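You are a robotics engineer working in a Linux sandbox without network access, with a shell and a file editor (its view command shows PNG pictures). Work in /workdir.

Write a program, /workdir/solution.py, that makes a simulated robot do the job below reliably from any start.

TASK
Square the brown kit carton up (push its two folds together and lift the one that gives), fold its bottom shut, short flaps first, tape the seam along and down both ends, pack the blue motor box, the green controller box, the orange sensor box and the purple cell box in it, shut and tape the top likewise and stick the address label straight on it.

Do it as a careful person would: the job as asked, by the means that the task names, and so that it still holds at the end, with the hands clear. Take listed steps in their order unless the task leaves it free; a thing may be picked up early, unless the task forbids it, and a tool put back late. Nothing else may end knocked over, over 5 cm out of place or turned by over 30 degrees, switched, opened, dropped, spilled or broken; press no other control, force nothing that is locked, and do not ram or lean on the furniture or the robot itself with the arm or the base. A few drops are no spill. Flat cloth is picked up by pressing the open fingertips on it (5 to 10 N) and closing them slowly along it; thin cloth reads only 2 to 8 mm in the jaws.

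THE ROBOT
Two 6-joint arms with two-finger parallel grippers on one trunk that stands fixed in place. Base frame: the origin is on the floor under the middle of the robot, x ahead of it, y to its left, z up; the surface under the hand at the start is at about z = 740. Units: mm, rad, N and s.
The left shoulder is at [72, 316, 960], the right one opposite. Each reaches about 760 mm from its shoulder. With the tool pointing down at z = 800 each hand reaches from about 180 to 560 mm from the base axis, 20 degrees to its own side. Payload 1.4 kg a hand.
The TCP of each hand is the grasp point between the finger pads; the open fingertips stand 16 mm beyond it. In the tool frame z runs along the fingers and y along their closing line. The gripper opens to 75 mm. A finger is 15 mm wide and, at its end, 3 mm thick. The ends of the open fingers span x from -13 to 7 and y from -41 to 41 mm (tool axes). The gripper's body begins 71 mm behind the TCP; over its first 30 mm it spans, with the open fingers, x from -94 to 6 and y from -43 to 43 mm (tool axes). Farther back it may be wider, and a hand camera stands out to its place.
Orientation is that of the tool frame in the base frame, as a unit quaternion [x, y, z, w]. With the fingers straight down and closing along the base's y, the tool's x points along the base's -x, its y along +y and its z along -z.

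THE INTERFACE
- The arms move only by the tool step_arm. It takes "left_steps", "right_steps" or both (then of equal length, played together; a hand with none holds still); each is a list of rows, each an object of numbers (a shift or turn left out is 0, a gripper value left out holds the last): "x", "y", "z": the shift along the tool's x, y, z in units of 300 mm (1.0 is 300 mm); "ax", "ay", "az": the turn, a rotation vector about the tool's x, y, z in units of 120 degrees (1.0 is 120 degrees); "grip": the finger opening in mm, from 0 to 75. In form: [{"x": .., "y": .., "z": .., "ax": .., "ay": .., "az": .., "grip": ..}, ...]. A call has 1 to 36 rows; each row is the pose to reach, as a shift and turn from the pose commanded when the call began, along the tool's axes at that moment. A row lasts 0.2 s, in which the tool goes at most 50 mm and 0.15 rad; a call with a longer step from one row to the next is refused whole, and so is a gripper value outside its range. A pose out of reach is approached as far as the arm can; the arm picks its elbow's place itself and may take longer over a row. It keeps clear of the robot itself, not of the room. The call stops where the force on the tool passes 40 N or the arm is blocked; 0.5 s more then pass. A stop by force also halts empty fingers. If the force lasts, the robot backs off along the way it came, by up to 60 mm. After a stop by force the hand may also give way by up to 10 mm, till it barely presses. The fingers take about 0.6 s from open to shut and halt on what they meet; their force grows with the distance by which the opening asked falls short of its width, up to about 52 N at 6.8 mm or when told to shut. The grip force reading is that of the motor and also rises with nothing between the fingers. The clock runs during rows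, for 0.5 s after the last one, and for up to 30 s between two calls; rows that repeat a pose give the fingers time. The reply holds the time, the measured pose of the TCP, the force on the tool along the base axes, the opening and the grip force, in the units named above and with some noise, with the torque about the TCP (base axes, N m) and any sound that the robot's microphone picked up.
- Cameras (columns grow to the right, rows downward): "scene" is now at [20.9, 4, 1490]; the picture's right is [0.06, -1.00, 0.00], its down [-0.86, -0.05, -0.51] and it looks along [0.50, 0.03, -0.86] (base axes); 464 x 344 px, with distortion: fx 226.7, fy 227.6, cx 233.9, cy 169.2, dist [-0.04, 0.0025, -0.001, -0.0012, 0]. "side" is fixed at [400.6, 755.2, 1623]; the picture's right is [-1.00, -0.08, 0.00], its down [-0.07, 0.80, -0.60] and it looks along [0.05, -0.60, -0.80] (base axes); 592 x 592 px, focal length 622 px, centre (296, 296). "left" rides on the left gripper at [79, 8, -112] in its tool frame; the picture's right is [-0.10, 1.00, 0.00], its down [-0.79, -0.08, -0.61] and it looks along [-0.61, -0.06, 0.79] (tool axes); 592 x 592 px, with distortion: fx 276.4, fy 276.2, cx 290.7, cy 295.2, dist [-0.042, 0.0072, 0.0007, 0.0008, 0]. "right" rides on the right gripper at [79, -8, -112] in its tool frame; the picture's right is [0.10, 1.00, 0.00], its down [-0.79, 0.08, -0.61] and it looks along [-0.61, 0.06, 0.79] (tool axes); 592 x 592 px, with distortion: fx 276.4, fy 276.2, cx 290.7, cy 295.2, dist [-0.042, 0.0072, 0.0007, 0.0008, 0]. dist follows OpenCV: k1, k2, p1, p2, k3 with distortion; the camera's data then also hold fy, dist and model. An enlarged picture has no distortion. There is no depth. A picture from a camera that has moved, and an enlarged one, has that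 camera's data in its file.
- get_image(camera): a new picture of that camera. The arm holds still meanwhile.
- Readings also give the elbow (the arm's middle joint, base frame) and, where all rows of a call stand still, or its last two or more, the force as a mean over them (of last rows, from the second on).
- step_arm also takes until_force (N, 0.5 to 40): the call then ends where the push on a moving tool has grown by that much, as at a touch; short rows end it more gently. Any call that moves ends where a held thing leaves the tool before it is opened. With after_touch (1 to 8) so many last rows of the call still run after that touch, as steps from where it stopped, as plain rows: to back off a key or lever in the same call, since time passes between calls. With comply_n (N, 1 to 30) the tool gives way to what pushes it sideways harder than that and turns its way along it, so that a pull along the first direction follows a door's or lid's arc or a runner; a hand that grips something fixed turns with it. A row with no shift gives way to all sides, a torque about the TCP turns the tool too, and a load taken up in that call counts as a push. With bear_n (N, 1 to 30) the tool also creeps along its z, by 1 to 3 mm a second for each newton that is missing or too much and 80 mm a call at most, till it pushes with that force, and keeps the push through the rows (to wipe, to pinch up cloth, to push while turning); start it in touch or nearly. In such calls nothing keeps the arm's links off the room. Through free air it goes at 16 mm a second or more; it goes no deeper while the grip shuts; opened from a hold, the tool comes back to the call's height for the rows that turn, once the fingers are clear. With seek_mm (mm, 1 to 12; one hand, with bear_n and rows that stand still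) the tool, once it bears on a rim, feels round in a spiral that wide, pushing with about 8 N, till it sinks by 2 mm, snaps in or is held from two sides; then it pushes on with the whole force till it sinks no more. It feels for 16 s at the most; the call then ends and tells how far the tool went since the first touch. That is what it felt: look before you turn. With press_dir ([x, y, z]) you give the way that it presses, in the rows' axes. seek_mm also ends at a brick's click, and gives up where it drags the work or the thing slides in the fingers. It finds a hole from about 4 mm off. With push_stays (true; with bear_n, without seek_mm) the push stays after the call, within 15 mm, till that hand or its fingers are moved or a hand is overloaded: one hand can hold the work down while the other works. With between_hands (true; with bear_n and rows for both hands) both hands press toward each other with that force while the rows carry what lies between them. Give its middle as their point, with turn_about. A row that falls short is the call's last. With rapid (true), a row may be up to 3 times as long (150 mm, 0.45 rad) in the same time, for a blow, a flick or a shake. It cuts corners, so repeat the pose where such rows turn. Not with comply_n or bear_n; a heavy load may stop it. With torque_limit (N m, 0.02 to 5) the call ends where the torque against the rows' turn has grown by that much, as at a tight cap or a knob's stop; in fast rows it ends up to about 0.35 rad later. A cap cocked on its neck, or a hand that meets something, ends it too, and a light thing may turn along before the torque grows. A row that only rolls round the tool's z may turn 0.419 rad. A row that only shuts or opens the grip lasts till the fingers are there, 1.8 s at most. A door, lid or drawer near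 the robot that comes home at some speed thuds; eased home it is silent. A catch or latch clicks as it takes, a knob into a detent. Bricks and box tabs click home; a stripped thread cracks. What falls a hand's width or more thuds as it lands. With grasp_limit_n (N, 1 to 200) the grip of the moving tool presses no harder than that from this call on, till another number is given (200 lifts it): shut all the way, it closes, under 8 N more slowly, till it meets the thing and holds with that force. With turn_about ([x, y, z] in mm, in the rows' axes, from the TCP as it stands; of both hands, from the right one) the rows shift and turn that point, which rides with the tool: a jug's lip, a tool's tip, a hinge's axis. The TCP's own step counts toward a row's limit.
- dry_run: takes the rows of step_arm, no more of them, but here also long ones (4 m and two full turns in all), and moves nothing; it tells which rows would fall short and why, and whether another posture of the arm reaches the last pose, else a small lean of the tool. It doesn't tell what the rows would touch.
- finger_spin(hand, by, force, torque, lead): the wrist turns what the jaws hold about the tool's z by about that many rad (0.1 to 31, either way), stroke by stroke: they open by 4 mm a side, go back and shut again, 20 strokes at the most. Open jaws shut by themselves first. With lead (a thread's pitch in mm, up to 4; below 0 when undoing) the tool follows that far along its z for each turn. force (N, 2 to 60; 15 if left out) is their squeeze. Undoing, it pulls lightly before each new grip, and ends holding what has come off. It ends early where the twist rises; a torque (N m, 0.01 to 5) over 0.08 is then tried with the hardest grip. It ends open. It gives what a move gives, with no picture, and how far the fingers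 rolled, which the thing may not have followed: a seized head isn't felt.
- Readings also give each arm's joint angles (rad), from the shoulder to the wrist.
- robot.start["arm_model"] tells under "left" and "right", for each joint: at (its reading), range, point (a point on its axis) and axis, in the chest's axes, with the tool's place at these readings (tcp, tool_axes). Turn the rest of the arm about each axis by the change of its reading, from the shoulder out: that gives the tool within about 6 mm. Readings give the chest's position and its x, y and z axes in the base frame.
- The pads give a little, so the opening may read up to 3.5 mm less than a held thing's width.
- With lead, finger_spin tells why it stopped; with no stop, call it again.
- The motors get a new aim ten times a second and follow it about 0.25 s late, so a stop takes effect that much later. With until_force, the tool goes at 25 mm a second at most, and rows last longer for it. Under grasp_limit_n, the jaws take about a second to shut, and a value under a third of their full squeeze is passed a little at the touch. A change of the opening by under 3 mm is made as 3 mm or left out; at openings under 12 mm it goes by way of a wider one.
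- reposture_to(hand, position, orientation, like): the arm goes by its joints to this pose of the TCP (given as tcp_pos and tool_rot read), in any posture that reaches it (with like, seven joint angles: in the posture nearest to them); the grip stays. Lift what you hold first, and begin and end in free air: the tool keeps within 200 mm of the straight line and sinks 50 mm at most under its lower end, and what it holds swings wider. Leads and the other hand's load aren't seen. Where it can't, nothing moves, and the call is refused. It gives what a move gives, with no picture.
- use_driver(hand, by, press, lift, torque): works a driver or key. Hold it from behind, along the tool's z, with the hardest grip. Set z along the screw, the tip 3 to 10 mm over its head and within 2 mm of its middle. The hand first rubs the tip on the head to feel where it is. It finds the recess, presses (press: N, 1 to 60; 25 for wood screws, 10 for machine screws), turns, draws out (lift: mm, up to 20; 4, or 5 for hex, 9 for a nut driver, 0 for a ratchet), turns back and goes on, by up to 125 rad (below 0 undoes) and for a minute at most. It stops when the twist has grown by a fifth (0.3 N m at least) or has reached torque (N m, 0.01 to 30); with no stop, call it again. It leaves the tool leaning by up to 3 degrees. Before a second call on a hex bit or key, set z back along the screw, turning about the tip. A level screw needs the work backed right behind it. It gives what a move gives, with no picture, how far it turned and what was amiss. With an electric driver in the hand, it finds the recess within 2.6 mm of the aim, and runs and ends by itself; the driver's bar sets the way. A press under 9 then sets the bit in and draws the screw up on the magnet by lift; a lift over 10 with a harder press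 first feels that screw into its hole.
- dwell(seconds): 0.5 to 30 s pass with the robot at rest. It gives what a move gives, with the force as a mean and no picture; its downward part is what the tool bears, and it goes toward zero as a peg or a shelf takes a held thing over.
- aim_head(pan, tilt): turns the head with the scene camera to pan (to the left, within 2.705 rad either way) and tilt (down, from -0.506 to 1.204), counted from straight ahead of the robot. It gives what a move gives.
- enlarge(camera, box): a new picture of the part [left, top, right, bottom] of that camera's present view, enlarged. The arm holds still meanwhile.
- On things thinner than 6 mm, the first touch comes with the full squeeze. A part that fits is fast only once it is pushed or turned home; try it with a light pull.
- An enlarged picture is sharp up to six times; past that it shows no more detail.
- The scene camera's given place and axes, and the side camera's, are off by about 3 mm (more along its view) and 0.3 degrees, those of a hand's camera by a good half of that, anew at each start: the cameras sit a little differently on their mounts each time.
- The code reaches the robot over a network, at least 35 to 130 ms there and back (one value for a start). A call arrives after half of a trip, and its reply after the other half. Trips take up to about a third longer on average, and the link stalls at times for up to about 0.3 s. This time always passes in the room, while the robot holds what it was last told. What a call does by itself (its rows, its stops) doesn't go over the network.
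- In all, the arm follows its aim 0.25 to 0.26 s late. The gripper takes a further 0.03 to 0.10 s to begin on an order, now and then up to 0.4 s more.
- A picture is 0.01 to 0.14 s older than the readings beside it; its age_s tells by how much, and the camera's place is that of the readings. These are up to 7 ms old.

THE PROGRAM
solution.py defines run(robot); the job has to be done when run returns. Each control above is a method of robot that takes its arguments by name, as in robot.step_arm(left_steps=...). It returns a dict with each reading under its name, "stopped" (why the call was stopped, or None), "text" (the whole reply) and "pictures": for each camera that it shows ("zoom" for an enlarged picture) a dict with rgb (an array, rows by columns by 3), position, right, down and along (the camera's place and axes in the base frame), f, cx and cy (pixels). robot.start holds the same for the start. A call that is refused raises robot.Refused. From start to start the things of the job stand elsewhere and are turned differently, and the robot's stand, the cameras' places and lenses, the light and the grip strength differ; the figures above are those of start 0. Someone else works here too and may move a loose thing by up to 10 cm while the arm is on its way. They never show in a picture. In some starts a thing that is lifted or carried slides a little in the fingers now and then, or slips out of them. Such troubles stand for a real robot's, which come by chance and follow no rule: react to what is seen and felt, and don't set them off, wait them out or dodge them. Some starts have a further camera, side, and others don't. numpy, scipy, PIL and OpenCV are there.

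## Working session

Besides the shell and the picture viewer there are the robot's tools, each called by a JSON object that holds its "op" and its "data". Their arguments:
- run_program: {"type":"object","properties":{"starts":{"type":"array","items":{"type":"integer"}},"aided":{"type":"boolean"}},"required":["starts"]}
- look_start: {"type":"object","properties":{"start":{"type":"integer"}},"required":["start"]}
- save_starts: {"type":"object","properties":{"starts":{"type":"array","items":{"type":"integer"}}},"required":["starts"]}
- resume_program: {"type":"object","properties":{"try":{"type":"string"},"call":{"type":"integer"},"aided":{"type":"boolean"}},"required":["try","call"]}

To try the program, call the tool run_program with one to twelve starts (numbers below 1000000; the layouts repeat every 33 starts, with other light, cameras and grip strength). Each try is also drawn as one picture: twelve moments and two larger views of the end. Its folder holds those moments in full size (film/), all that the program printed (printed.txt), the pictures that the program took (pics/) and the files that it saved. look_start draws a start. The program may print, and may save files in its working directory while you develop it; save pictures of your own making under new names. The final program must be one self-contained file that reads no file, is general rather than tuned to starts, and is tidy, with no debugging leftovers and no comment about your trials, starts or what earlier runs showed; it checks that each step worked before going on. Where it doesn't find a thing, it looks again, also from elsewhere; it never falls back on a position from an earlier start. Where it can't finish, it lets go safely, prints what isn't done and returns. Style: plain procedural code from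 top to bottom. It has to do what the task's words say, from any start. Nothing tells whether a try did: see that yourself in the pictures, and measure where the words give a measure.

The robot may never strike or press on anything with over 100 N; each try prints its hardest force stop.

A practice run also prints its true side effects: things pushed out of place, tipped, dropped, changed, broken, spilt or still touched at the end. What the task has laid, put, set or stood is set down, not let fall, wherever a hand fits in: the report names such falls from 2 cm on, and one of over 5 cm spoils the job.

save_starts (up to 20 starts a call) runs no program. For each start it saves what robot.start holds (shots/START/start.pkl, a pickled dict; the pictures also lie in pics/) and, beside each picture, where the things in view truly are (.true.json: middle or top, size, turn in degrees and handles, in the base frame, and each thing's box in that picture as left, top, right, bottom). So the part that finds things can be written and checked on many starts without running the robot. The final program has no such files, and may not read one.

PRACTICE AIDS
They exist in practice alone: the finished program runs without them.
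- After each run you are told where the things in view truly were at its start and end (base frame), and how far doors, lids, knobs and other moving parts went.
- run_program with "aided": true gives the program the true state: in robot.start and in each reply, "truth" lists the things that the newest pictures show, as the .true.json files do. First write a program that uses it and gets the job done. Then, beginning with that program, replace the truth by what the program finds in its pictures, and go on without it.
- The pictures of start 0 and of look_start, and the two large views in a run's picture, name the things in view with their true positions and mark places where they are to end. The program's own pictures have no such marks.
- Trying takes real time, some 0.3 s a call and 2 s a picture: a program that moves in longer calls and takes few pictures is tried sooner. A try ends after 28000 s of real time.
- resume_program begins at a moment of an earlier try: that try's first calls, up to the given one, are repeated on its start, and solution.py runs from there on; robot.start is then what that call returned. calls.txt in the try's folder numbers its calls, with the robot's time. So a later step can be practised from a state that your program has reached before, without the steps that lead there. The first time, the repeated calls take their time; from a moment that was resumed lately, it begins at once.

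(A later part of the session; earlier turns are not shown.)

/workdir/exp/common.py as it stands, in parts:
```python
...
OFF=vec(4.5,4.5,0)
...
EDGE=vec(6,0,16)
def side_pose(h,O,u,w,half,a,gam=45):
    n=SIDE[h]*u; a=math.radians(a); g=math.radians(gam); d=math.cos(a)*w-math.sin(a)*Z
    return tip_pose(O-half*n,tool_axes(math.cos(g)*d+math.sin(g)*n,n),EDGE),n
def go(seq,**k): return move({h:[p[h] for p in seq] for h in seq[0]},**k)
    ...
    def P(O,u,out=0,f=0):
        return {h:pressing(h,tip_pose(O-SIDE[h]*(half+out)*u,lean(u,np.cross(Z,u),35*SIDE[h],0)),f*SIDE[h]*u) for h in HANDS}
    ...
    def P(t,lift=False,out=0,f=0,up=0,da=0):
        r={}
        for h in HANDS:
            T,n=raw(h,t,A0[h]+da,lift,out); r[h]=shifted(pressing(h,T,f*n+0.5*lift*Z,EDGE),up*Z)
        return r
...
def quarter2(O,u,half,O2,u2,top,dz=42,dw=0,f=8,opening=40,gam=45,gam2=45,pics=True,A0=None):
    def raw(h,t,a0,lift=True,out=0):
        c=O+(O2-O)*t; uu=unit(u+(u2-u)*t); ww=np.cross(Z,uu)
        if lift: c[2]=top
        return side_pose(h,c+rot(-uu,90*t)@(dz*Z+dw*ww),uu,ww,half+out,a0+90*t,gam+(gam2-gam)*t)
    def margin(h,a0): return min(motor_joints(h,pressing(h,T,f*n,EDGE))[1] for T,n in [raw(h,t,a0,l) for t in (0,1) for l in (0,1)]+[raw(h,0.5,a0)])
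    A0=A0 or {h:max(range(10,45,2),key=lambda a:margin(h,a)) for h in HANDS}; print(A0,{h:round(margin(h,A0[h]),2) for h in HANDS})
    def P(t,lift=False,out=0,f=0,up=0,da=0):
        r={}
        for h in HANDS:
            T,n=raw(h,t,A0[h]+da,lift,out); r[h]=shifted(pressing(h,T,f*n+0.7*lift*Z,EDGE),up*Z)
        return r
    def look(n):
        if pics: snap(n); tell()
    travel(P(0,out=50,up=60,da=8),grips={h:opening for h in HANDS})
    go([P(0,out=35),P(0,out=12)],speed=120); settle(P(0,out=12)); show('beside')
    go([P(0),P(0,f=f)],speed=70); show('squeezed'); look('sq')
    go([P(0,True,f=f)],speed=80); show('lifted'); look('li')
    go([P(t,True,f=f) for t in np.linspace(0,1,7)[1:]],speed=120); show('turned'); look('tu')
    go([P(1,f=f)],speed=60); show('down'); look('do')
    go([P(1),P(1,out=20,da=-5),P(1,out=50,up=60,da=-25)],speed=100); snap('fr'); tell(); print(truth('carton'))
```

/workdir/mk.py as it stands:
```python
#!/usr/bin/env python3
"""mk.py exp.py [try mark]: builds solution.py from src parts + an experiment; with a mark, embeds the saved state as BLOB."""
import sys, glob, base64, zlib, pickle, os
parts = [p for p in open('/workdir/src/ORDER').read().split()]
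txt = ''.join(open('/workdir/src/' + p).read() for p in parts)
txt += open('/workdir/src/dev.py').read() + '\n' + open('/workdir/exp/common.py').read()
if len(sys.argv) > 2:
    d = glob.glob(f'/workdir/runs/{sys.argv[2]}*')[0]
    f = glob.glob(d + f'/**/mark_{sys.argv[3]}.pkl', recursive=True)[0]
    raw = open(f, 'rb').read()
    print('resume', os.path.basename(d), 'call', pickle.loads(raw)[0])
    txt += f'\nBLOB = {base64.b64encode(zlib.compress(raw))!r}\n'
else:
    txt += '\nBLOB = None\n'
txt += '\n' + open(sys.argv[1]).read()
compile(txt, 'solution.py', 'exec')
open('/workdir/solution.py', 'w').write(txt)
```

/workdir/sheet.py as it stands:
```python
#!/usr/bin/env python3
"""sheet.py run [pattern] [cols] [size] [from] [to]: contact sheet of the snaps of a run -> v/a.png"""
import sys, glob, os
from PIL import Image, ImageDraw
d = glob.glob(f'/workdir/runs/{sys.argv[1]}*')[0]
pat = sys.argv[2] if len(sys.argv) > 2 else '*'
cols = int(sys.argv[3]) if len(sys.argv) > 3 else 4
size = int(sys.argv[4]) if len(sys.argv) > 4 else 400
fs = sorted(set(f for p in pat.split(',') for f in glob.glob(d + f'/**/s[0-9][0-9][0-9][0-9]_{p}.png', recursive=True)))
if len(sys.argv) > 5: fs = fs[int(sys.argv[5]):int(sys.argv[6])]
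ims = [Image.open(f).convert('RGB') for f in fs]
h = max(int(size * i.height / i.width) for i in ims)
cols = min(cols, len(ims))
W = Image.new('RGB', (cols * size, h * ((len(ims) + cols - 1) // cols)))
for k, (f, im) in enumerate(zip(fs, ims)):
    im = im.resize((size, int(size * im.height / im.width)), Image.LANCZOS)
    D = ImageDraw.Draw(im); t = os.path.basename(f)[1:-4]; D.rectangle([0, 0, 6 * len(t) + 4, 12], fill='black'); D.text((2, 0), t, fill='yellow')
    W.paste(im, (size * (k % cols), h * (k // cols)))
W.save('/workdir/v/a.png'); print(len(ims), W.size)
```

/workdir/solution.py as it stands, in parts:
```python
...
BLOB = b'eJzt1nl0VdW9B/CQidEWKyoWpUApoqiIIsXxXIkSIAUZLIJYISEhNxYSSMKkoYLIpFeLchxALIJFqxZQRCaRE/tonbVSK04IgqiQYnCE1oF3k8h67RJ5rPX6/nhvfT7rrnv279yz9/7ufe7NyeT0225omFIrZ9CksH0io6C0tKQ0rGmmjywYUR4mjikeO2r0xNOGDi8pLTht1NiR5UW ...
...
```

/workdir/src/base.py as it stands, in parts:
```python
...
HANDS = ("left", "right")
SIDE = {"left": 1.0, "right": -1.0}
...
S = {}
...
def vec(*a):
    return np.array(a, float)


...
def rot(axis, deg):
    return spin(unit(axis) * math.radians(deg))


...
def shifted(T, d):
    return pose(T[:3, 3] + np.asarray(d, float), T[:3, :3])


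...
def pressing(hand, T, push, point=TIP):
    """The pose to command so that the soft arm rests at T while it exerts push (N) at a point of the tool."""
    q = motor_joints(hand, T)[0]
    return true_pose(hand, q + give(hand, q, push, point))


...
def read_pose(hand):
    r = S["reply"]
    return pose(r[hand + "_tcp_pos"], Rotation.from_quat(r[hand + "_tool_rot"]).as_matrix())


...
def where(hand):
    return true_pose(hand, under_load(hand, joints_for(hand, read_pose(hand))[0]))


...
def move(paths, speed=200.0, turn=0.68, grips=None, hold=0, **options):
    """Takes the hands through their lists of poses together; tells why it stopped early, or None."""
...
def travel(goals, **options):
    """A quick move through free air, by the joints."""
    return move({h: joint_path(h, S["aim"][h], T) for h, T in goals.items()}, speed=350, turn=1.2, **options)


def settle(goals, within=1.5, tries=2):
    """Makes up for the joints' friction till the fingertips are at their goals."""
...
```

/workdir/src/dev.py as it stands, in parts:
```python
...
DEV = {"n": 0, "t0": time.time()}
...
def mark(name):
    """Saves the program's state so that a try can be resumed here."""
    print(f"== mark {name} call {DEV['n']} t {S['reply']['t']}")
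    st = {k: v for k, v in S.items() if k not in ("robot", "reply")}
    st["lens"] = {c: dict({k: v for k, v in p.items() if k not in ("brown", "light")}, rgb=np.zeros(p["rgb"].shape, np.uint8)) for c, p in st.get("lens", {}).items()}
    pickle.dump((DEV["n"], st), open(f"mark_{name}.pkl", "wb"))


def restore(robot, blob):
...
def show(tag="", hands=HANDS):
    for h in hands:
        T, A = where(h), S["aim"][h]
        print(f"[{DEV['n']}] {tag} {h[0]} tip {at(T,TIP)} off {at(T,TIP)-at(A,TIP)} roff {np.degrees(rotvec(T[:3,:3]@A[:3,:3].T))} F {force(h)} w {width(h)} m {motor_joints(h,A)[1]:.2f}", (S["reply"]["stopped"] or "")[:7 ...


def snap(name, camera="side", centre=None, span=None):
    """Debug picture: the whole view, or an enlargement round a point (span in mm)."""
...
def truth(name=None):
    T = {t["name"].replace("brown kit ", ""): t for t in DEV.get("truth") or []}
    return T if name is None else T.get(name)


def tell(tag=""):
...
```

```bash
cd /workdir; cat runs/033*/out.txt | cut -c1-200; ./sheet.py 033 '*' 4 450
```

```text
[93] squeezed l tip [451.6 160.  857.1] off [ 1.9  6.3 -5.4] roff [1.8 0.2 0.7] F [ 1.5  1.8 -0.2] w 40.0 m 0.51 
[93] squeezed r tip [450.1 -35.6 859.1] off [ -1.5 -10.8  -9.9] roff [-2.6  1.4 -1.6] F [ 3.3  0.2 -1.7] w 40.0 m 0.17 
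[94] up l tip [451.5 156.6 880.5] off [ 0.3  4.1 -5.3] roff [0.9 0.3 0.6] F [ 0.   0.3 -1.2] w 40.0 m 0.51 
[94] up r tip [453.7 -32.1 882.8] off [  1.1  -8.7 -10.1] roff [-2.2  0.6 -1.4] F [ 2.1 -1.5 -2. ] w 40.0 m 0.17 
[95]  carton ([458.0, 92.0, 788.0], -87.0, 24) bw=133.1 ltf=1.2 lw=46.9 rtf=1.0 rw=46.9
[97]  carton ([462.0, 114.0, 742.0], -85.0, 0) bw=116.6 ltf=1.2 lw=63.4 rtf=1.0 rw=63.4
{'left': 16, 'right': 14} {'left': np.float64(0.26), 'right': np.float64(0.27)}
[101] beside l tip [460.7 248.9 853.6] off [-1.6  0.1 -2.8] roff [-0.1 -0.   0.1] F [ 0.3 -0.5 -1.1] w 49.9 m 0.30 
[101] beside r tip [486.3 -11.3 858.4] off [ 6.2 -2.5  9.9] roff [ 0.4 -1.7 -0.4] F [ 0.4 -0.7  0.2] w 49.9 m 0.24 
[102] squeezed l tip [451.2 218.9 856.8] off [ 3.3  2.8 -1.4] roff [ 0.3 -0.3  0.9] F [ 0.6  1.1 -1.6] w 49.9 m 0.26 
[102] squeezed r tip [464.3  20.4 862.9] off [ 3.9 -4.9 -0.2] roff [-0.1 -0.4 -0.9] F [-0.8 -0.6 -1.9] w 49.9 m 0.27 
[103]  carton ([446.0, 201.0, 755.0], -83.0, 7) bw=143.5 ltf=1.2 lw=36.5 rtf=1.0 rw=36.5
[104] lifted l tip [447.7 215.9 939.6] off [-1.2 -0.1 -3. ] roff [-0.1  0.7  0. ] F [-2.2 -0.2  0.6] w 49.9 m 0.35 
[104] lifted r tip [461.8  24.1 947.5] off [ 1.4 -1.5 -2.1] roff [-0.1  0.4 -0.5] F [-0.2 -0.2 -0.7] w 49.9 m 0.41 
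[105]  carton ([446.0, 202.0, 746.0], -83.0, 2) bw=127.1 ltf=1.2 lw=52.9 rtf=1.0 rw=52.9
[106] turned l tip [464.5 137.3 908. ] off [-0.3  0.7  1.5] roff [-0.5 -0.6  0.3] F [-3.3 -0.7  0.1] w 49.9 m 0.26 
[106] turned r tip [458.6 -53.9 909.6] off [-3.1  1.   1.6] roff [-0.5 -0.4 -0. ] F [-1.4  0.  -0.2] w 49.9 m 0.31 
[107]  carton ([446.0, 202.0, 746.0], -83.0, 2) bw=127.1 ltf=1.2 lw=52.9 rtf=1.0 rw=52.9
[108] down l tip [467.7 137.5 880.7] off [ 3.8 -0.  10.4] roff [-0.7 -1.6  0.1] F [-1.4 -0.9  3.1] w 49.9 m 0.36 
[108] down r tip [461.1 -53.7 874.8] off [-0.3  2.1  3.3] roff [ 0.2 -0.3  0.1] F [0.2 0.9 1.1] w 49.9 m 0.30 
[109]  carton ([445.0, 203.0, 747.0], -82.0, 2) bw=136.3 ltf=1.2 lw=43.7 rtf=1.0 rw=43.7
[111]  carton ([447.0, 231.0, 747.0], -71.0, 3) bw=127.8 ftf=1.0 ltf=1.0 lw=52.2 rw=52.2
{'name': 'brown kit carton', 'centre': [447.0, 231.0, 747.0], 'size': [220.0, 101.0, 4.0], 'yaw': -71.0, 'tilt': 3, 'foot_top_z': [740.0, 754.0]}
== mark stand call 111 t 136.3
7 (1800, 900)
```

View /workdir/v/a.png

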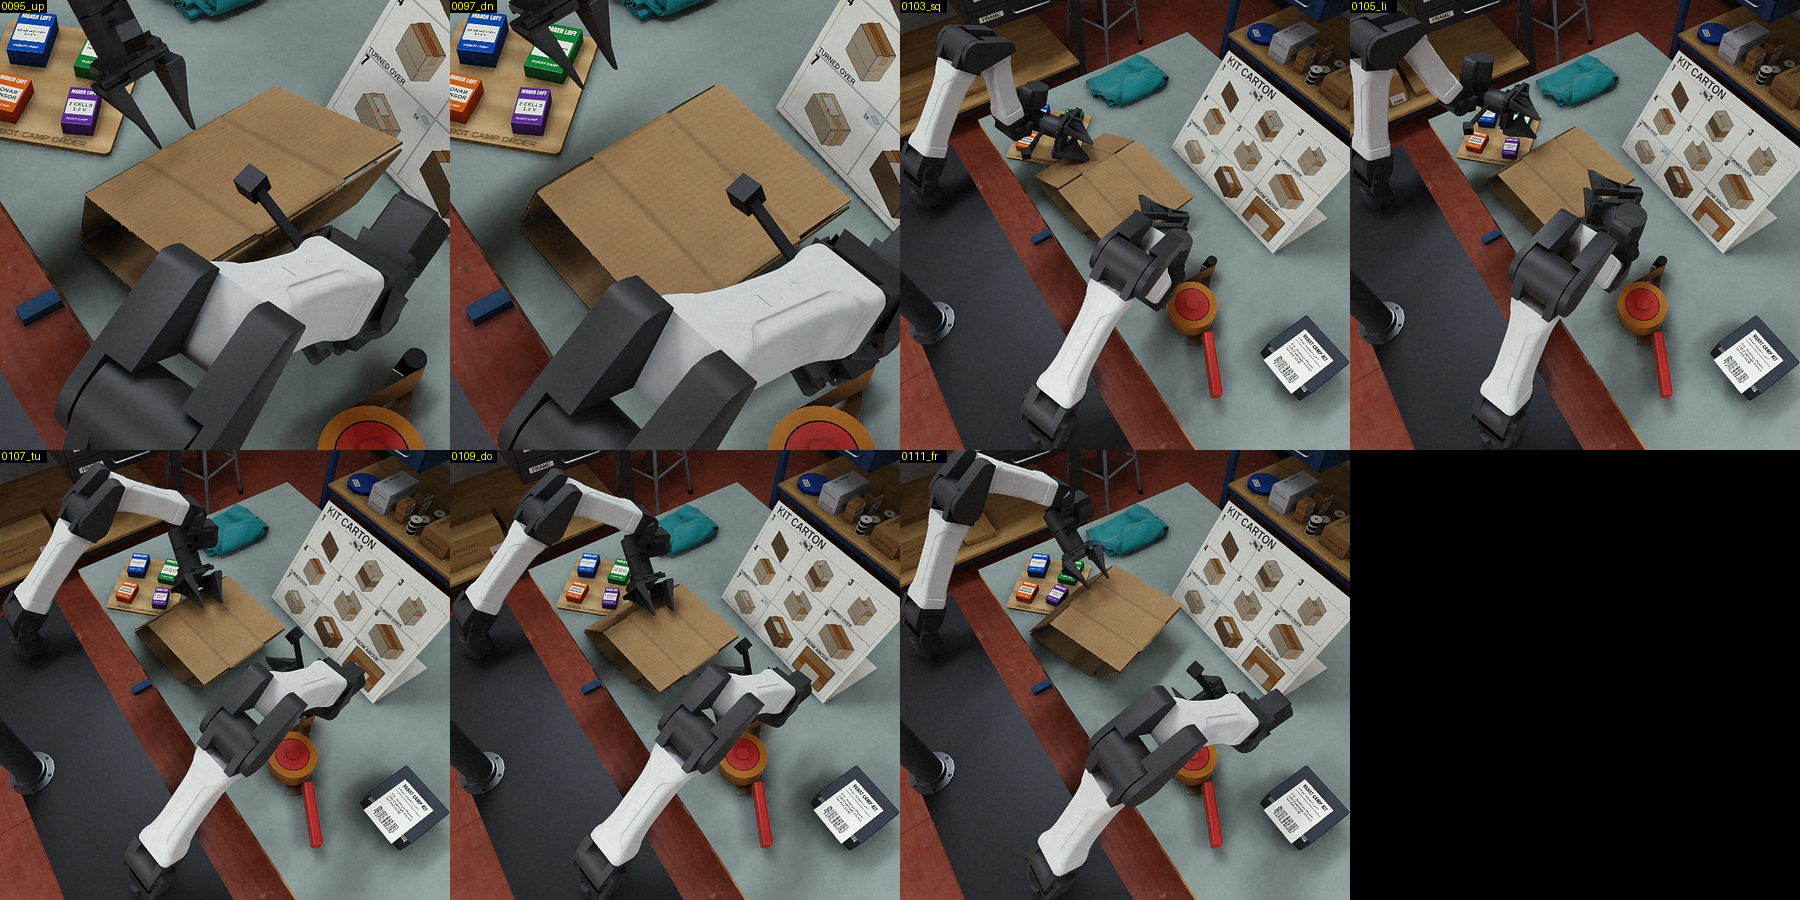

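```bash
cd /workdir; python3 - <<'E'
s=open('exp/common.py').read()
s=s.replace("""    go([P(t,True,f=f) for t in np.linspace(0,1,7)[1:]],speed=120); show('turned'); look('tu')
    go([P(1,f=f)],speed=60); show('down'); look('do')""","""    for ts in (np.split(np.linspace(0,1,7)[1:],3) if pics else [np.linspace(0,1,7)[1:]]):
        go([P(t,True,f=f) for t in ts],speed=120); show('turned'); look('tu')
    go([P(1,f=f)],speed=60); show('down'); look('do')""")
open('exp/common.py','w').write(s)
E
cat > exp/q3.py <<'E'
def run(robot):
    restore(robot,BLOB)
    O=vec(453,58,740+78)+OFF
    quarter2(O,-Y,113.5,vec(430,40,867.5),-Y,900,gam=52,gam2=52,dz=40,opening=50)
    mark('stand')
E
./mk.py exp/q3.py 030 lying
```

```text
resume 030_start45 call 88
```

{"op": "resume_program", "data": {"try": "030_start45", "call": 88, "aided": true}}

```text
start 45: the program ran to its end; ended at 126 s after 18 calls; force stops 0; side effects: none; picture: runs/034_start45/film.png
truly, at the start (base frame, mm): brown kit carton middle [479.0, 34.0, 742.0], turned -90.0 degrees; blue motor box middle [431.0, 501.0, 762.0], turned -42.0 degrees; brown kit carton inside top [435.0, 34.0, 818.0], turned -90.0 degrees; green controller box middle [499.0, 429.0, 759.0], turned -49.0 degrees; orange sensor box middle [354.0, 425.0, 760.0], turned -51.0 degrees; purple cell box middle [424.0, 353.0, 759.0], turned -40.0 degrees; address label middle [529.0, -450.0, 815.0], turned -90.0 degrees; red tape gun middle [476.0, -295.0, 769.0], turned 0.0 degrees; label feeder middle [555.0, -450.0, 777.0], turned -90.0 degrees; brown kit carton right bottom flap middle [394.0, -151.0, 744.0], turned to -0.0 degrees (shut 90.0, open 0.0); order board middle [425.0, 425.0, 744.0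], turned -45.0 degrees; brown kit carton back bottom flap middle [390.0, -116.0, 751.0], turned to 0.0 degrees (shut 90.0, open 0.0); brown kit carton right wall middle [479.0, -151.0, 744.0], turned to 2.0 degrees (shut 90.0, open 0.0); brown kit carton back wall middle [479.0, -116.0, 751.0], turned to 178.0 degrees (shut 90.0, open 0.0); brown kit carton back top flap middle [568.0, -116.0, 751.0], turned to 0.0 degrees (shut 90.0, open 0.0)
truly, at the end (base frame, mm): brown kit carton middle [435.0, 52.0, 742.0], turned -97.0 degrees; blue motor box middle [431.0, 501.0, 762.0], turned -42.0 degrees; green controller box middle [499.0, 429.0, 759.0], turned -49.0 degrees; orange sensor box middle [354.0, 425.0, 760.0], turned -51.0 degrees; purple cell box middle [424.0, 353.0, 759.0], turned -40.0 degrees; address label middle [529.0, -450.0, 815.0], turned -90.0 degrees; brown kit carton right top flap middle [502.0, -100.0, 811.0], turned to 0.5 degrees (shut 90.0, open 0.0); brown kit carton back top flap middle [516.0, -22.0, 880.0], turned to 1.6 degrees (shut 90.0, open 0.0); brown kit carton right wall middle [418.0, -90.0, 811.0], turned to 64.8 degrees (shut 90.0, open 0.0); brown kit carton back wall middle [428.0, -11.0, 881.0], turned to 115.2 degrees (shut 90.0, open 0.0); brown kit carton left wall middle [445.0, 132.0, 812.0], turned to 64.8 degrees (shut 90.0, open 0.0); brown kit carton left top flap middle [529.0, 121.0, 812.0], turned to 1.1 degrees (shut 90.0, open 0.0); brown kit carton left bottom flap middle [361.0, 142.0, 812.0], turned to 0.0 degrees (shut 90.0, open 0.0); brown kit carton right bottom flap middle [334.0, -80.0, 811.0], turned to -0.0 degrees (shut 90.0, open 0.0); red tape gun middle [423.0, -271.0, 769.0], turned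 60.0 degrees; brown kit carton back bottom flap middle [339.0, 0.0, 881.0], turned to 0.2 degrees (shut 90.0, open 0.0)
truly, parts that move: brown kit carton right bottom flap turns from 90 (shut) to 0 (open) degrees: -0 at the start, -0 to -0 on the way, -0 at the end; brown kit carton back bottom flap turns from 90 (shut) to 0 (open) degrees: 0 at the start, 0 to 0.2 on the way, 0.2 at the end; brown kit carton right wall turns from 90 (shut) to 0 (open) degrees: 2 at the start, 2 to 90.7 on the way, 64.8 at the end; brown kit carton back wall turns from 90 (shut) to 0 (open) degrees: 178 at the start, 89.3 to 178 on the way, 115.2 at the end; brown kit carton back top flap turns from 90 (shut) to 0 (open) degrees: 0 at the start, 0 to 6.4 on the way, 1.6 at the end; brown kit carton left wall turns from 90 (shut) to 0 (open) degrees: 78.9 at the start, 64.8 to 90.7 on the way, 64.8 at the end; brown kit carton right top flap turns from 90 (shut) to 0 (open) degrees: 1 at the start, 0.5 to 1 on the way, 0.5 at the end; brown kit carton left top flap turns from 90 (shut) to 0 (open) degrees: 1.2 at the start, 1.1 to 1.2 on the way, 1.1 at the end
```

```bash
cd /workdir; cat runs/034*/out.txt | cut -c1-200; ./sheet.py 034 '*' 4 450
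```

```text
{'left': 18, 'right': 20} {'left': np.float64(0.22), 'right': np.float64(0.25)}
[92] beside l tip [463.7 192.9 854.1] off [-1.   0.5  0.5] roff [ 0.1 -0.1  0. ] F [-0.1 -0.6  0.5] w 49.9 m 0.29 
[92] beside r tip [464.2 -69.1 855.8] off [ 0.6 -2.3  0.2] roff [ 0.3  0.1 -0.2] F [-1.1 -1.5  0.9] w 49.9 m 0.26 
[93] squeezed l tip [461.9 178.8 855. ] off [14.7 17.9 -3. ] roff [ 1.2 -0.6  4.9] F [ 1.2  7.1 -1.7] w 49.9 m 0.26 
[93] squeezed r tip [461.2 -54.1 857. ] off [ 15.5 -20.2  -5.4] roff [-0.8  0.7 -5. ] F [ 1.4 -6.5 -1. ] w 49.9 m 0.25 
[94]  carton ([452.0, 59.0, 742.0], -90.0, 0) bw=90.0 ltf=1.2 lw=90.0 rtf=1.0 rw=90.0
[95] lifted l tip [462.6 178.4 936.8] off [14.6 17.7 -6.4] roff [ 1.6 -0.   5.2] F [ 1.5  5.4 -2.7] w 49.9 m 0.42 
[95] lifted r tip [461.3 -54.  936.9] off [ 15.6 -20.6 -12.1] roff [-1.1  1.4 -5.4] F [-0.4 -8.  -1.4] w 49.9 m 0.38 
[96]  carton ([453.0, 60.0, 824.0], -90.0, 1) bw=89.3 ltf=1.2 lw=90.7 rtf=1.0 rw=90.7
[97] turned l tip [461.3 153.5 939.3] off [ 1.6  1.6 -0.8] roff [ 0.8 -1.1  0.9] F [-0.2  0.4  0. ] w 49.9 m 0.48 
[97] turned r tip [458.9 -42.  944.3] off [ 1.2 -2.3 -0. ] roff [-0.4 -0.7 -0.4] F [-2.3 -1.1 -0.5] w 49.9 m 0.29 
[98]  carton ([430.0, 51.0, 742.0], -101.0, 0) bw=92.7 ftf=1.1 ltf=1.2 lw=87.3 rtf=1.0 rw=87.3
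[99] turned l tip [464.9 144.8 928.6] off [-1.9  1.   2. ] roff [-0.5 -0.5  0.1] F [-3.1 -0.8 -0.6] w 49.9 m 0.54 
[99] turned r tip [463.4 -46.2 929.2] off [-0.8  0.7  0.2] roff [-0.3 -0.5 -0. ] F [-3.9  0.9 -0.3] w 49.9 m 0.27 
[100]  carton ([430.0, 51.0, 742.0], -101.0, 0) bw=92.7 ftf=1.1 ltf=1.2 lw=87.3 rtf=1.0 rw=87.3
[101] turned l tip [464.4 137.  909.5] off [-0.5  0.4  3.1] roff [-0.3 -0.9  0.3] F [-3.8 -0.9  0.4] w 49.9 m 0.22 
[101] turned r tip [461.  -52.9 912.4] off [-0.8  2.2  4.6] roff [ 0.4 -0.7  0.1] F [-6.6  0.4  1.5] w 49.9 m 0.30 
[102]  carton ([430.0, 51.0, 742.0], -101.0, 0) btf=1.0 bw=93.2 ftf=1.1 ltf=1.2 lw=86.8 rtf=1.0 rw=86.8
[103] down l tip [476.  132.6 908.9] off [11.9 -4.9 38.7] roff [-5.3 -3.8  1.7] F [-0.3  0.6  8.2] w 49.9 m 0.32 
[103] down r tip [471.6 -52.3 908.8] off [10.1  3.6 37.5] roff [ 5.1 -3.7 -0.7] F [-0.2 -0.6  6.4] w 49.7 m 0.31 
[104]  carton ([431.0, 51.0, 745.0], -101.0, 4) btf=6.4 bw=92.6 ltf=1.2 lw=87.4 rtf=1.0 rw=87.4
[106]  carton ([435.0, 52.0, 742.0], -97.0, 0) btf=1.6 bw=115.2 ltf=1.1 lw=64.8 rw=64.8
{'name': 'brown kit carton', 'centre': [435.0, 52.0, 742.0], 'size': [220.0, 101.0, 4.0], 'yaw': -97.0, 'tilt': 0, 'foot_top_z': [740.0, 743.0]}
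== mark stand call 106 t 125.3
7 (1800, 900)
```

View /workdir/v/a.png

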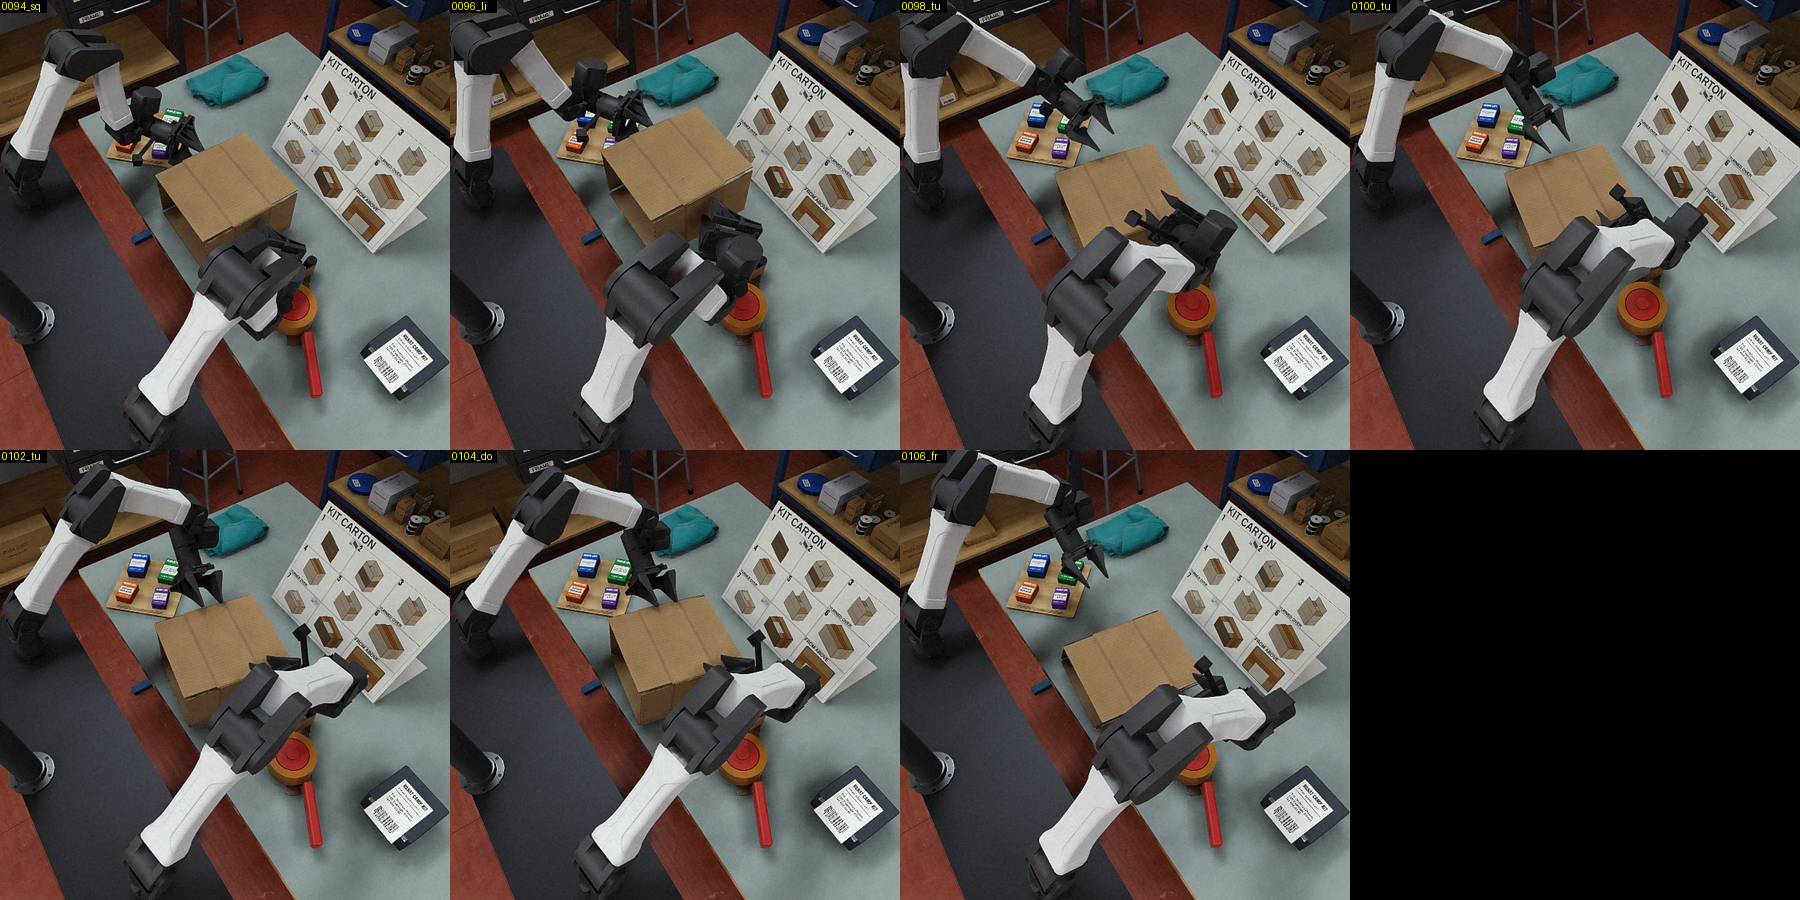

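```bash
cd /workdir; grep -E "^#9[5-9]" runs/034_start45/log.txt | sed 's/left_joint.*right_tcp_pos/ ../' | cut -c1-700; cat > exp/q4.py <<'E'
def run(robot):
    restore(robot,BLOB)
    O=vec(453,58,740+78)+OFF; u=-Y; w=X; half=113.5
    def P(up,f,out=0,lift=0,t=0,gam=52):
        r={}
        for h in HANDS:
            T,n=side_pose(h,O+up*Z+rot(Y,t)@(30*Z),u,w,half+out,20+t,gam); r[h]=pressing(h,T,f*n+lift*Z,EDGE)
        return r
    travel(P(70,0,50),grips={h:60 for h in HANDS})
    go([P(5,0,30),P(5,0,12)],speed=120); settle(P(5,0,12))
    go([P(5,0),P(5,8)],speed=70); show('squeezed')
    go([P(85,8,0,0.7)],speed=80); show('up'); snap('up',centre=O+80*Z,span=500); tell()
    mark('up')
    for t in (0,4,8,14,20,30,45):
        go([P(85,8,0,0.7,t)],speed=50,turn=0.3); show(f't{t}'); snap(f't{t}',centre=O+80*Z,span=500); tell()
        if truth('carton')['centre'][2]<760: break
E
./mk.py exp/q4.py 030 lying
```

```text
#95 step_arm {'left_steps': 6, 'right_steps': 6} real 39.2 stopped=None | t: 115.3 | left_tcp_pos: [445.5, 182.3, 943.5] | left_tool_rot: [-0.301, 0.703, -0.626, 0.156] | left_wrist_force: [1.5, 5.4, -2.7] | left_torque: [0.07, -0.08, 0.04] | left_width: 49.9 | left_finger_force: 0.0 |  ..: [459.8, -66.3, 927.9] | right_tool_rot: [0.344, 0.707, 0.61, 0.099] | right_wrist_force: [-0.4, -8.0, -1.4] | right_torque: [-0.06, -0.06, 0.0] | right_width: 49.9 | right_finger_force: 0.1 | right_joint angles: [0.216, 0.492, 0.0, 2.335, -0.935, 0.855, 1.648] | left joints allow a turn about the tool's z of: [3.491, -0.524] | right joints allow a turn about the tool's z of: [0.349, -3.665]
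#96 get_image {'camera': 'side'} real 41.0 stopped=None | taken
#97 step_arm {'left_steps': 4, 'right_steps': 4} real 50.7 stopped=None | t: 117.2 | left_tcp_pos: [448.9, 158.6, 947.3] | left_tool_rot: [-0.428, 0.724, -0.539, -0.049] | left_wrist_force: [-0.2, 0.4, 0.0] | left_torque: [0.05, -0.15, -0.01] | left_width: 49.9 | left_finger_force: 0.0 |  ..: [459.4, -57.1, 941.7] | right_tool_rot: [0.455, 0.719, 0.516, -0.102] | right_wrist_force: [-2.3, -1.1, -0.5] | right_torque: [0.0, -0.11, -0.02] | right_width: 49.9 | right_finger_force: 0.1 | right_joint angles: [0.213, 0.433, 0.0, 2.07, -0.19, 0.726, 1.731] | left joints allow a turn about the tool's z of: [3.491, -0.524] | right joints allow a turn about the tool's z of: [0.175, -3.84]
#98 get_image {'camera': 'side'} real 52.5 stopped=None | taken
#99 step_arm {'left_steps': 4, 'right_steps': 4} real 58.2 stopped=None | t: 119.0 | left_tcp_pos: [455.2, 149.5, 935.4] | left_tool_rot: [-0.55, 0.689, -0.405, -0.244] | left_wrist_force: [-3.1, -0.8, -0.6] | left_torque: [-0.03, -0.04, 0.02] | left_width: 49.9 | left_finger_force: 0.0 |  ..: [466.4, -61.6, 933.2] | right_tool_rot: [0.573, 0.673, 0.37, -0.286] | right_wrist_force: [-3.9, 0.9, -0.3] | right_torque: [0.02, -0.05, -0.03] | right_width: 49.9 | right_finger_force: 0.1 | right_joint angles: [0.185, 0.595, 0.0, 1.7, 0.522, 0.635, 1.759] | left joints allow a turn about the tool's z of: [3.665, -0.524] | right joints allow a turn about the tool's z of: [0.175, -4.014]
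resume 030_start45 call 88
```

{"op": "resume_program", "data": {"try": "030_start45", "call": 88, "aided": true}}

```text
start 45: the program ran to its end; ended at 121 s after 15 calls; force stops 0; side effects: none; picture: runs/035_start45/film.png
truly, at the start (base frame, mm): brown kit carton middle [479.0, 34.0, 742.0], turned -90.0 degrees; blue motor box middle [431.0, 501.0, 762.0], turned -42.0 degrees; brown kit carton inside top [435.0, 34.0, 818.0], turned -90.0 degrees; green controller box middle [499.0, 429.0, 759.0], turned -49.0 degrees; orange sensor box middle [354.0, 425.0, 760.0], turned -51.0 degrees; purple cell box middle [424.0, 353.0, 759.0], turned -40.0 degrees; address label middle [529.0, -450.0, 815.0], turned -90.0 degrees; red tape gun middle [476.0, -295.0, 769.0], turned 0.0 degrees; label feeder middle [555.0, -450.0, 777.0], turned -90.0 degrees; brown kit carton right bottom flap middle [394.0, -151.0, 744.0], turned to -0.0 degrees (shut 90.0, open 0.0); order board middle [425.0, 425.0, 744.0], turned -45.0 degrees; brown kit carton back bottom flap middle [390.0, -116.0, 751.0], turned to 0.0 degrees (shut 90.0, open 0.0); brown kit carton right wall middle [479.0, -151.0, 744.0], turned to 2.0 degrees (shut 90.0, open 0.0); brown kit carton back wall middle [479.0, -116.0, 751.0], turned to 178.0 degrees (shut 90.0, open 0.0); brown kit carton back top flap middle [568.0, -116.0, 751.0], turned to 0.0 degrees (shut 90.0, open 0.0)
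truly, at the end (base frame, mm): brown kit carton middle [428.0, 50.0, 742.0], turned -92.0 degrees; blue motor box middle [431.0, 501.0, 762.0], turned -42.0 degrees; brown kit carton inside top [383.0, 51.0, 818.0], turned -92.0 degrees; green controller box middle [499.0, 429.0, 759.0], turned -49.0 degrees; orange sensor box middle [354.0, 425.0, 760.0], turned -51.0 degrees; purple cell box middle [424.0, 353.0, 759.0], turned -40.0 degrees; address label middle [529.0, -450.0, 815.0], turned -90.0 degrees; brown kit carton back wall middle [428.0, 45.0, 895.0], turned to 92.1 degrees (shut 90.0, open 0.0); brown kit carton left wall middle [431.0, 159.0, 819.0], turned to 87.9 degrees (shut 90.0, open 0.0); brown kit carton right wall middle [424.0, -64.0, 819.0], turned to 87.9 degrees (shut 90.0, open 0.0); brown kit carton back top flap middle [516.0, 42.0, 895.0], turned to 0.2 degrees (shut 90.0, open 0.0); brown kit carton left top flap middle [516.0, 156.0, 819.0], turned to 1.2 degrees (shut 90.0, open 0.0); brown kit carton right top flap middle [509.0, -66.0, 818.0], turned to 0.9 degrees (shut 90.0, open 0.0); brown kit carton back bottom flap middle [339.0, 47.0, 895.0], turned to 0.1 degrees (shut 90.0, open 0.0); brown kit carton left bottom flap middle [346.0, 162.0, 819.0], turned to 0.0 degrees (shut 90.0, open 0.0); brown kit carton right bottom flap middle [339.0, -62.0, 818.0], turned to -0.0 degrees (shut 90.0, open 0.0)
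truly, parts that move: brown kit carton right bottom flap turns from 90 (shut) to 0 (open) degrees: -0 at the start, -0 to -0 on the way, -0 at the end; brown kit carton back bottom flap turns from 90 (shut) to 0 (open) degrees: 0 at the start, 0 to 0.1 on the way, 0.1 at the end; brown kit carton right wall turns from 90 (shut) to 0 (open) degrees: 2 at the start, 2 to 90.4 on the way, 87.9 at the end; brown kit carton back wall turns from 90 (shut) to 0 (open) degrees: 178 at the start, 89.6 to 178 on the way, 92.1 at the end; brown kit carton back top flap turns from 90 (shut) to 0 (open) degrees: 0 at the start, 0 to 0.2 on the way, 0.2 at the end; brown kit carton left wall turns from 90 (shut) to 0 (open) degrees: 78.9 at the start, 78.9 to 90.4 on the way, 87.9 at the end; brown kit carton right top flap turns from 90 (shut) to 0 (open) degrees: 1 at the start, 0.9 to 1 on the way, 0.9 at the end; brown kit carton left top flap turns from 90 (shut) to 0 (open) degrees: 1.2 at the start, 1.2 to 1.2 on the way, 1.2 at the end
```

```bash
cd /workdir; cat runs/035*/out.txt | cut -c1-200; ./sheet.py 035 '*' 4 450
```

```text
[93] squeezed l tip [462.5 178.6 852.3] off [15.3 17.7 -0.8] roff [ 1.4 -1.3  4.6] F [0.  6.4 0.4] w 59.8 m 0.31 
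[93] squeezed r tip [463.4 -54.3 855.1] off [ 17.7 -20.4  -2.3] roff [-0.7 -0.6 -5.3] F [ 2.4 -8.  -0.8] w 59.8 m 0.24 
[94] up l tip [462.  178.1 929.3] off [14.  17.5 -7. ] roff [1.7 0.2 5.2] F [ 0.6  7.1 -2.3] w 59.8 m 0.42 
[94] up r tip [463.9 -54.5 930.6] off [ 18.  -21.1 -11.4] roff [-1.5  1.  -5.6] F [-0.1 -6.8 -1.5] w 59.8 m 0.38 
[95]  carton ([455.0, 61.0, 819.0], -88.0, 1) bw=90.3 ltf=1.2 lw=89.7 rtf=1.0 rw=89.7
== mark up call 95 t 115.1
[96] t0 l tip [462.  178.1 929.3] off [14.  17.5 -7. ] roff [1.7 0.2 5.2] F [ 0.7  7.3 -1.5] w 59.8 m 0.42 
[96] t0 r tip [463.9 -54.5 930.6] off [ 18.  -21.1 -11.4] roff [-1.4  1.  -5.6] F [-0.7 -7.  -1.7] w 59.8 m 0.38 
[97]  carton ([455.0, 61.0, 819.0], -88.0, 1) bw=90.3 ltf=1.2 lw=89.7 rtf=1.0 rw=89.7
[98] t4 l tip [462.9 179.  928.5] off [12.7 18.5 -8.1] roff [1.8 0.2 5.1] F [-3.2  4.6 -0.6] w 59.8 m 0.43 
[98] t4 r tip [465.5 -53.9 929. ] off [ 17.4 -20.7 -13.2] roff [-1.9  1.1 -5.7] F [-0.6 -7.  -1.3] w 59.8 m 0.37 
[99]  carton ([449.0, 61.0, 819.0], -88.0, 5) bw=89.7 ltf=1.2 lw=90.4 rtf=1.0 rw=90.4
[100] t8 l tip [465.2 179.  928.7] off [12.8 18.9 -8. ] roff [2.  0.  4.8] F [-1.   6.  -2.1] w 59.8 m 0.43 
[100] t8 r tip [467.2 -53.4 927.5] off [ 16.9 -20.5 -14.7] roff [-2.   1.1 -5.8] F [-1.2 -6.  -2. ] w 59.8 m 0.35 
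[101]  carton ([443.0, 62.0, 819.0], -88.0, 9) bw=89.6 ltf=1.2 lw=90.4 rtf=1.0 rw=90.4
[102] t14 l tip [457.9 161.3 931.1] off [ 2.3  1.4 -5.4] roff [1.2 0.3 1.2] F [-0.3 -1.2 -1.1] w 59.8 m 0.44 
[102] t14 r tip [457.5 -35.9 937.1] off [ 4.  -3.3 -4.8] roff [-0.8 -0.1 -1.1] F [-1.   0.1 -1. ] w 59.8 m 0.33 
[103]  carton ([428.0, 50.0, 742.0], -92.0, 0) bw=91.9 ltf=1.2 lw=88.1 rw=88.1
5 (1800, 900)
```

View /workdir/v/a.png

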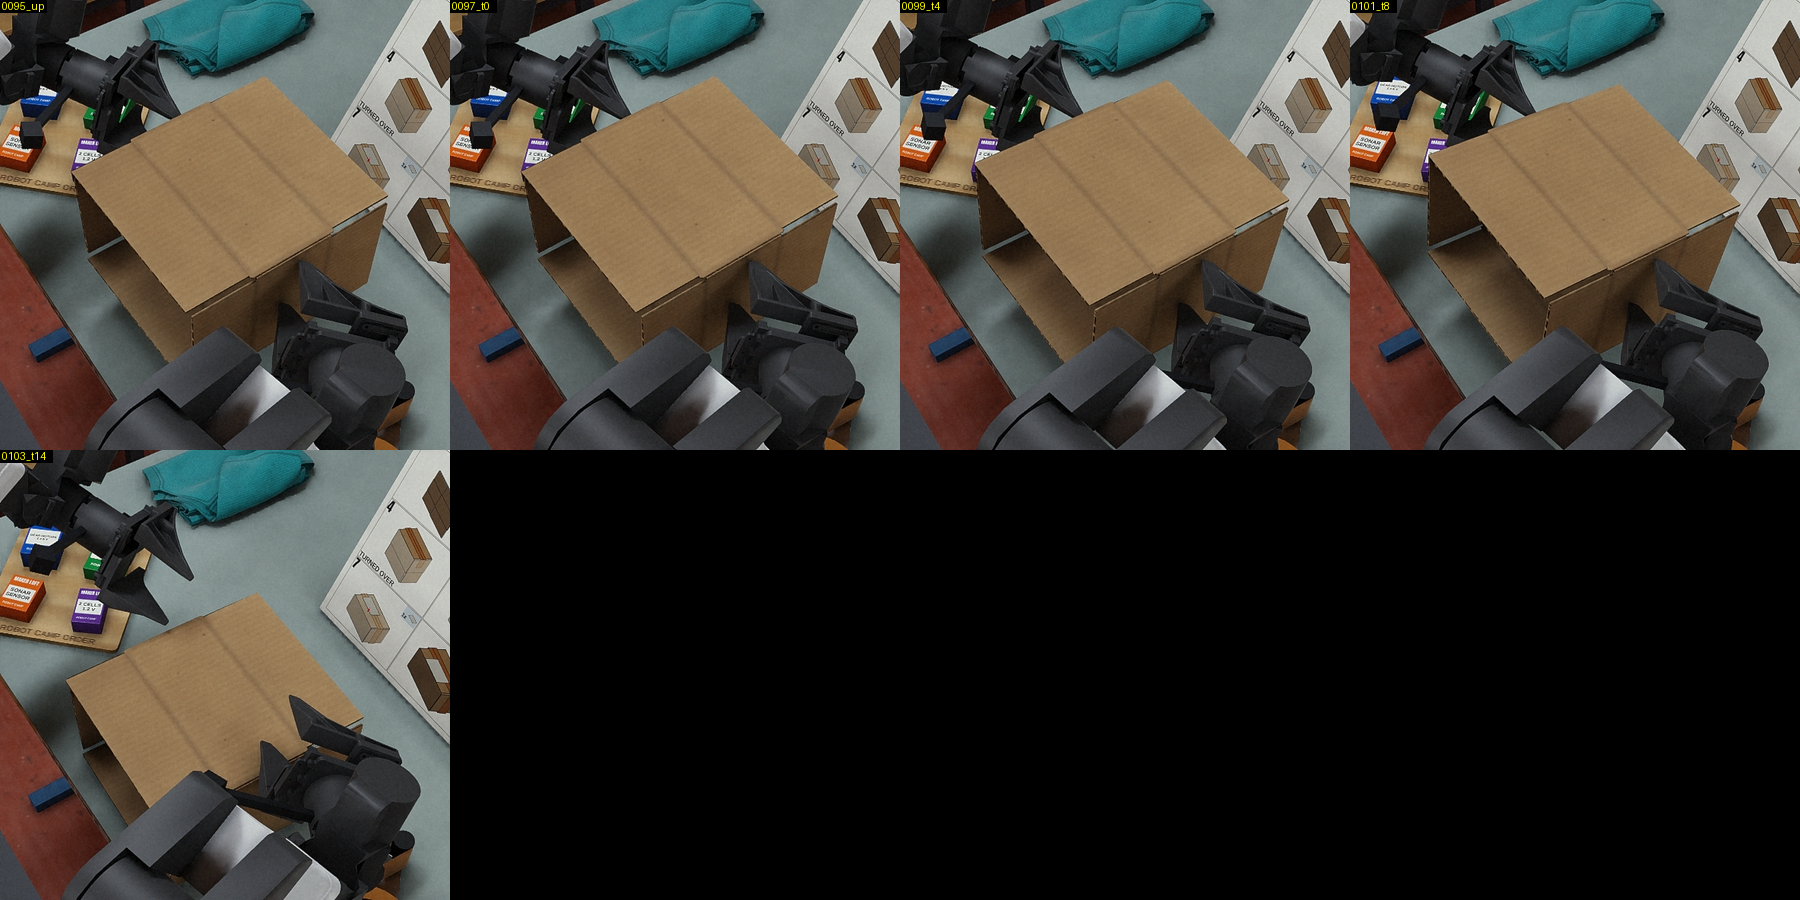

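```bash
cd /workdir; cat > exp/q3.py <<'E'
def run(robot):
    restore(robot,BLOB)
    for h in HANDS: S['sent'][h]=read_pose(h); S['aim'][h]=where(h)
    DEV['n']=103
    move({h:shifted(S['aim'][h],40*SIDE[h]*Y) for h in HANDS})
    O=vec(428,50,740+78)+OFF
    quarter2(O,rot(Z,-92)@X,113.5,vec(430,40,867.5),-Y,900,gam=50,gam2=50,dz=36,opening=50)
    mark('stand')
E
./mk.py exp/q3.py 035 up
```

```text
resume 035_start45 call 95
```

{"op": "resume_program", "data": {"try": "035_start45", "call": 103, "aided": true}}

```text
start 45: the program ran to its end; ended at 141 s after 19 calls; force stops 0; side effects: none; picture: runs/036_start45/film.png
truly, at the start (base frame, mm): brown kit carton middle [479.0, 34.0, 742.0], turned -90.0 degrees; blue motor box middle [431.0, 501.0, 762.0], turned -42.0 degrees; brown kit carton inside top [435.0, 34.0, 818.0], turned -90.0 degrees; green controller box middle [499.0, 429.0, 759.0], turned -49.0 degrees; orange sensor box middle [354.0, 425.0, 760.0], turned -51.0 degrees; purple cell box middle [424.0, 353.0, 759.0], turned -40.0 degrees; address label middle [529.0, -450.0, 815.0], turned -90.0 degrees; red tape gun middle [476.0, -295.0, 769.0], turned 0.0 degrees; label feeder middle [555.0, -450.0, 777.0], turned -90.0 degrees; brown kit carton right bottom flap middle [394.0, -151.0, 744.0], turned to -0.0 degrees (shut 90.0, open 0.0); order board middle [425.0, 425.0, 744.0], turned -45.0 degrees; brown kit carton back bottom flap middle [390.0, -116.0, 751.0], turned to 0.0 degrees (shut 90.0, open 0.0); brown kit carton right wall middle [479.0, -151.0, 744.0], turned to 2.0 degrees (shut 90.0, open 0.0); brown kit carton back wall middle [479.0, -116.0, 751.0], turned to 178.0 degrees (shut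 90.0, open 0.0); brown kit carton back top flap middle [568.0, -116.0, 751.0], turned to 0.0 degrees (shut 90.0, open 0.0)
truly, at the end (base frame, mm): brown kit carton middle [391.0, 44.0, 742.0], turned -94.0 degrees; blue motor box middle [431.0, 501.0, 762.0], turned -42.0 degrees; brown kit carton inside top [347.0, 47.0, 818.0], turned -94.0 degrees; green controller box middle [499.0, 429.0, 759.0], turned -49.0 degrees; orange sensor box middle [354.0, 425.0, 760.0], turned -51.0 degrees; purple cell box middle [424.0, 353.0, 759.0], turned -40.0 degrees; address label middle [529.0, -450.0, 815.0], turned -90.0 degrees; brown kit carton back top flap middle [474.0, -40.0, 873.0], turned to 1.5 degrees (shut 90.0, open 0.0); brown kit carton right top flap middle [465.0, -112.0, 807.0], turned to 0.1 degrees (shut 90.0, open 0.0); brown kit carton back wall middle [386.0, -33.0, 874.0], turned to 120.9 degrees (shut 90.0, open 0.0); brown kit carton right wall middle [380.0, -106.0, 807.0], turned to 59.1 degrees (shut 90.0, open 0.0); brown kit carton left top flap middle [481.0, 110.0, 809.0], turned to 0.7 degrees (shut 90.0, open 0.0); brown kit carton left wall middle [397.0, 117.0, 809.0], turned to 59.1 degrees (shut 90.0, open 0.0); red tape gun middle [426.0, -269.0, 769.0], turned 59.0 degrees; brown kit carton back bottom flap middle [297.0, -26.0, 874.0], turned to 0.2 degrees (shut 90.0, open 0.0); brown kit carton right bottom flap middle [296.0, -100.0, 807.0], turned to -0.0 degrees (shut 90.0, open 0.0)
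truly, parts that move: brown kit carton right bottom flap turns from 90 (shut) to 0 (open) degrees: -0 at the start, -0 to -0 on the way, -0 at the end; brown kit carton back bottom flap turns from 90 (shut) to 0 (open) degrees: 0 at the start, 0 to 0.2 on the way, 0.2 at the end; brown kit carton right wall turns from 90 (shut) to 0 (open) degrees: 2 at the start, 2 to 91.1 on the way, 59.1 at the end; brown kit carton back wall turns from 90 (shut) to 0 (open) degrees: 178 at the start, 88.9 to 178 on the way, 120.9 at the end; brown kit carton back top flap turns from 90 (shut) to 0 (open) degrees: 0 at the start, 0 to 5.7 on the way, 1.5 at the end; brown kit carton left wall turns from 90 (shut) to 0 (open) degrees: 78.9 at the start, 59.1 to 91.2 on the way, 59.1 at the end; brown kit carton right top flap turns from 90 (shut) to 0 (open) degrees: 1 at the start, 0.1 to 1.6 on the way, 0.1 at the end; brown kit carton left top flap turns from 90 (shut) to 0 (open) degrees: 1.2 at the start, 0.7 to 1.2 on the way, 0.7 at the end
```

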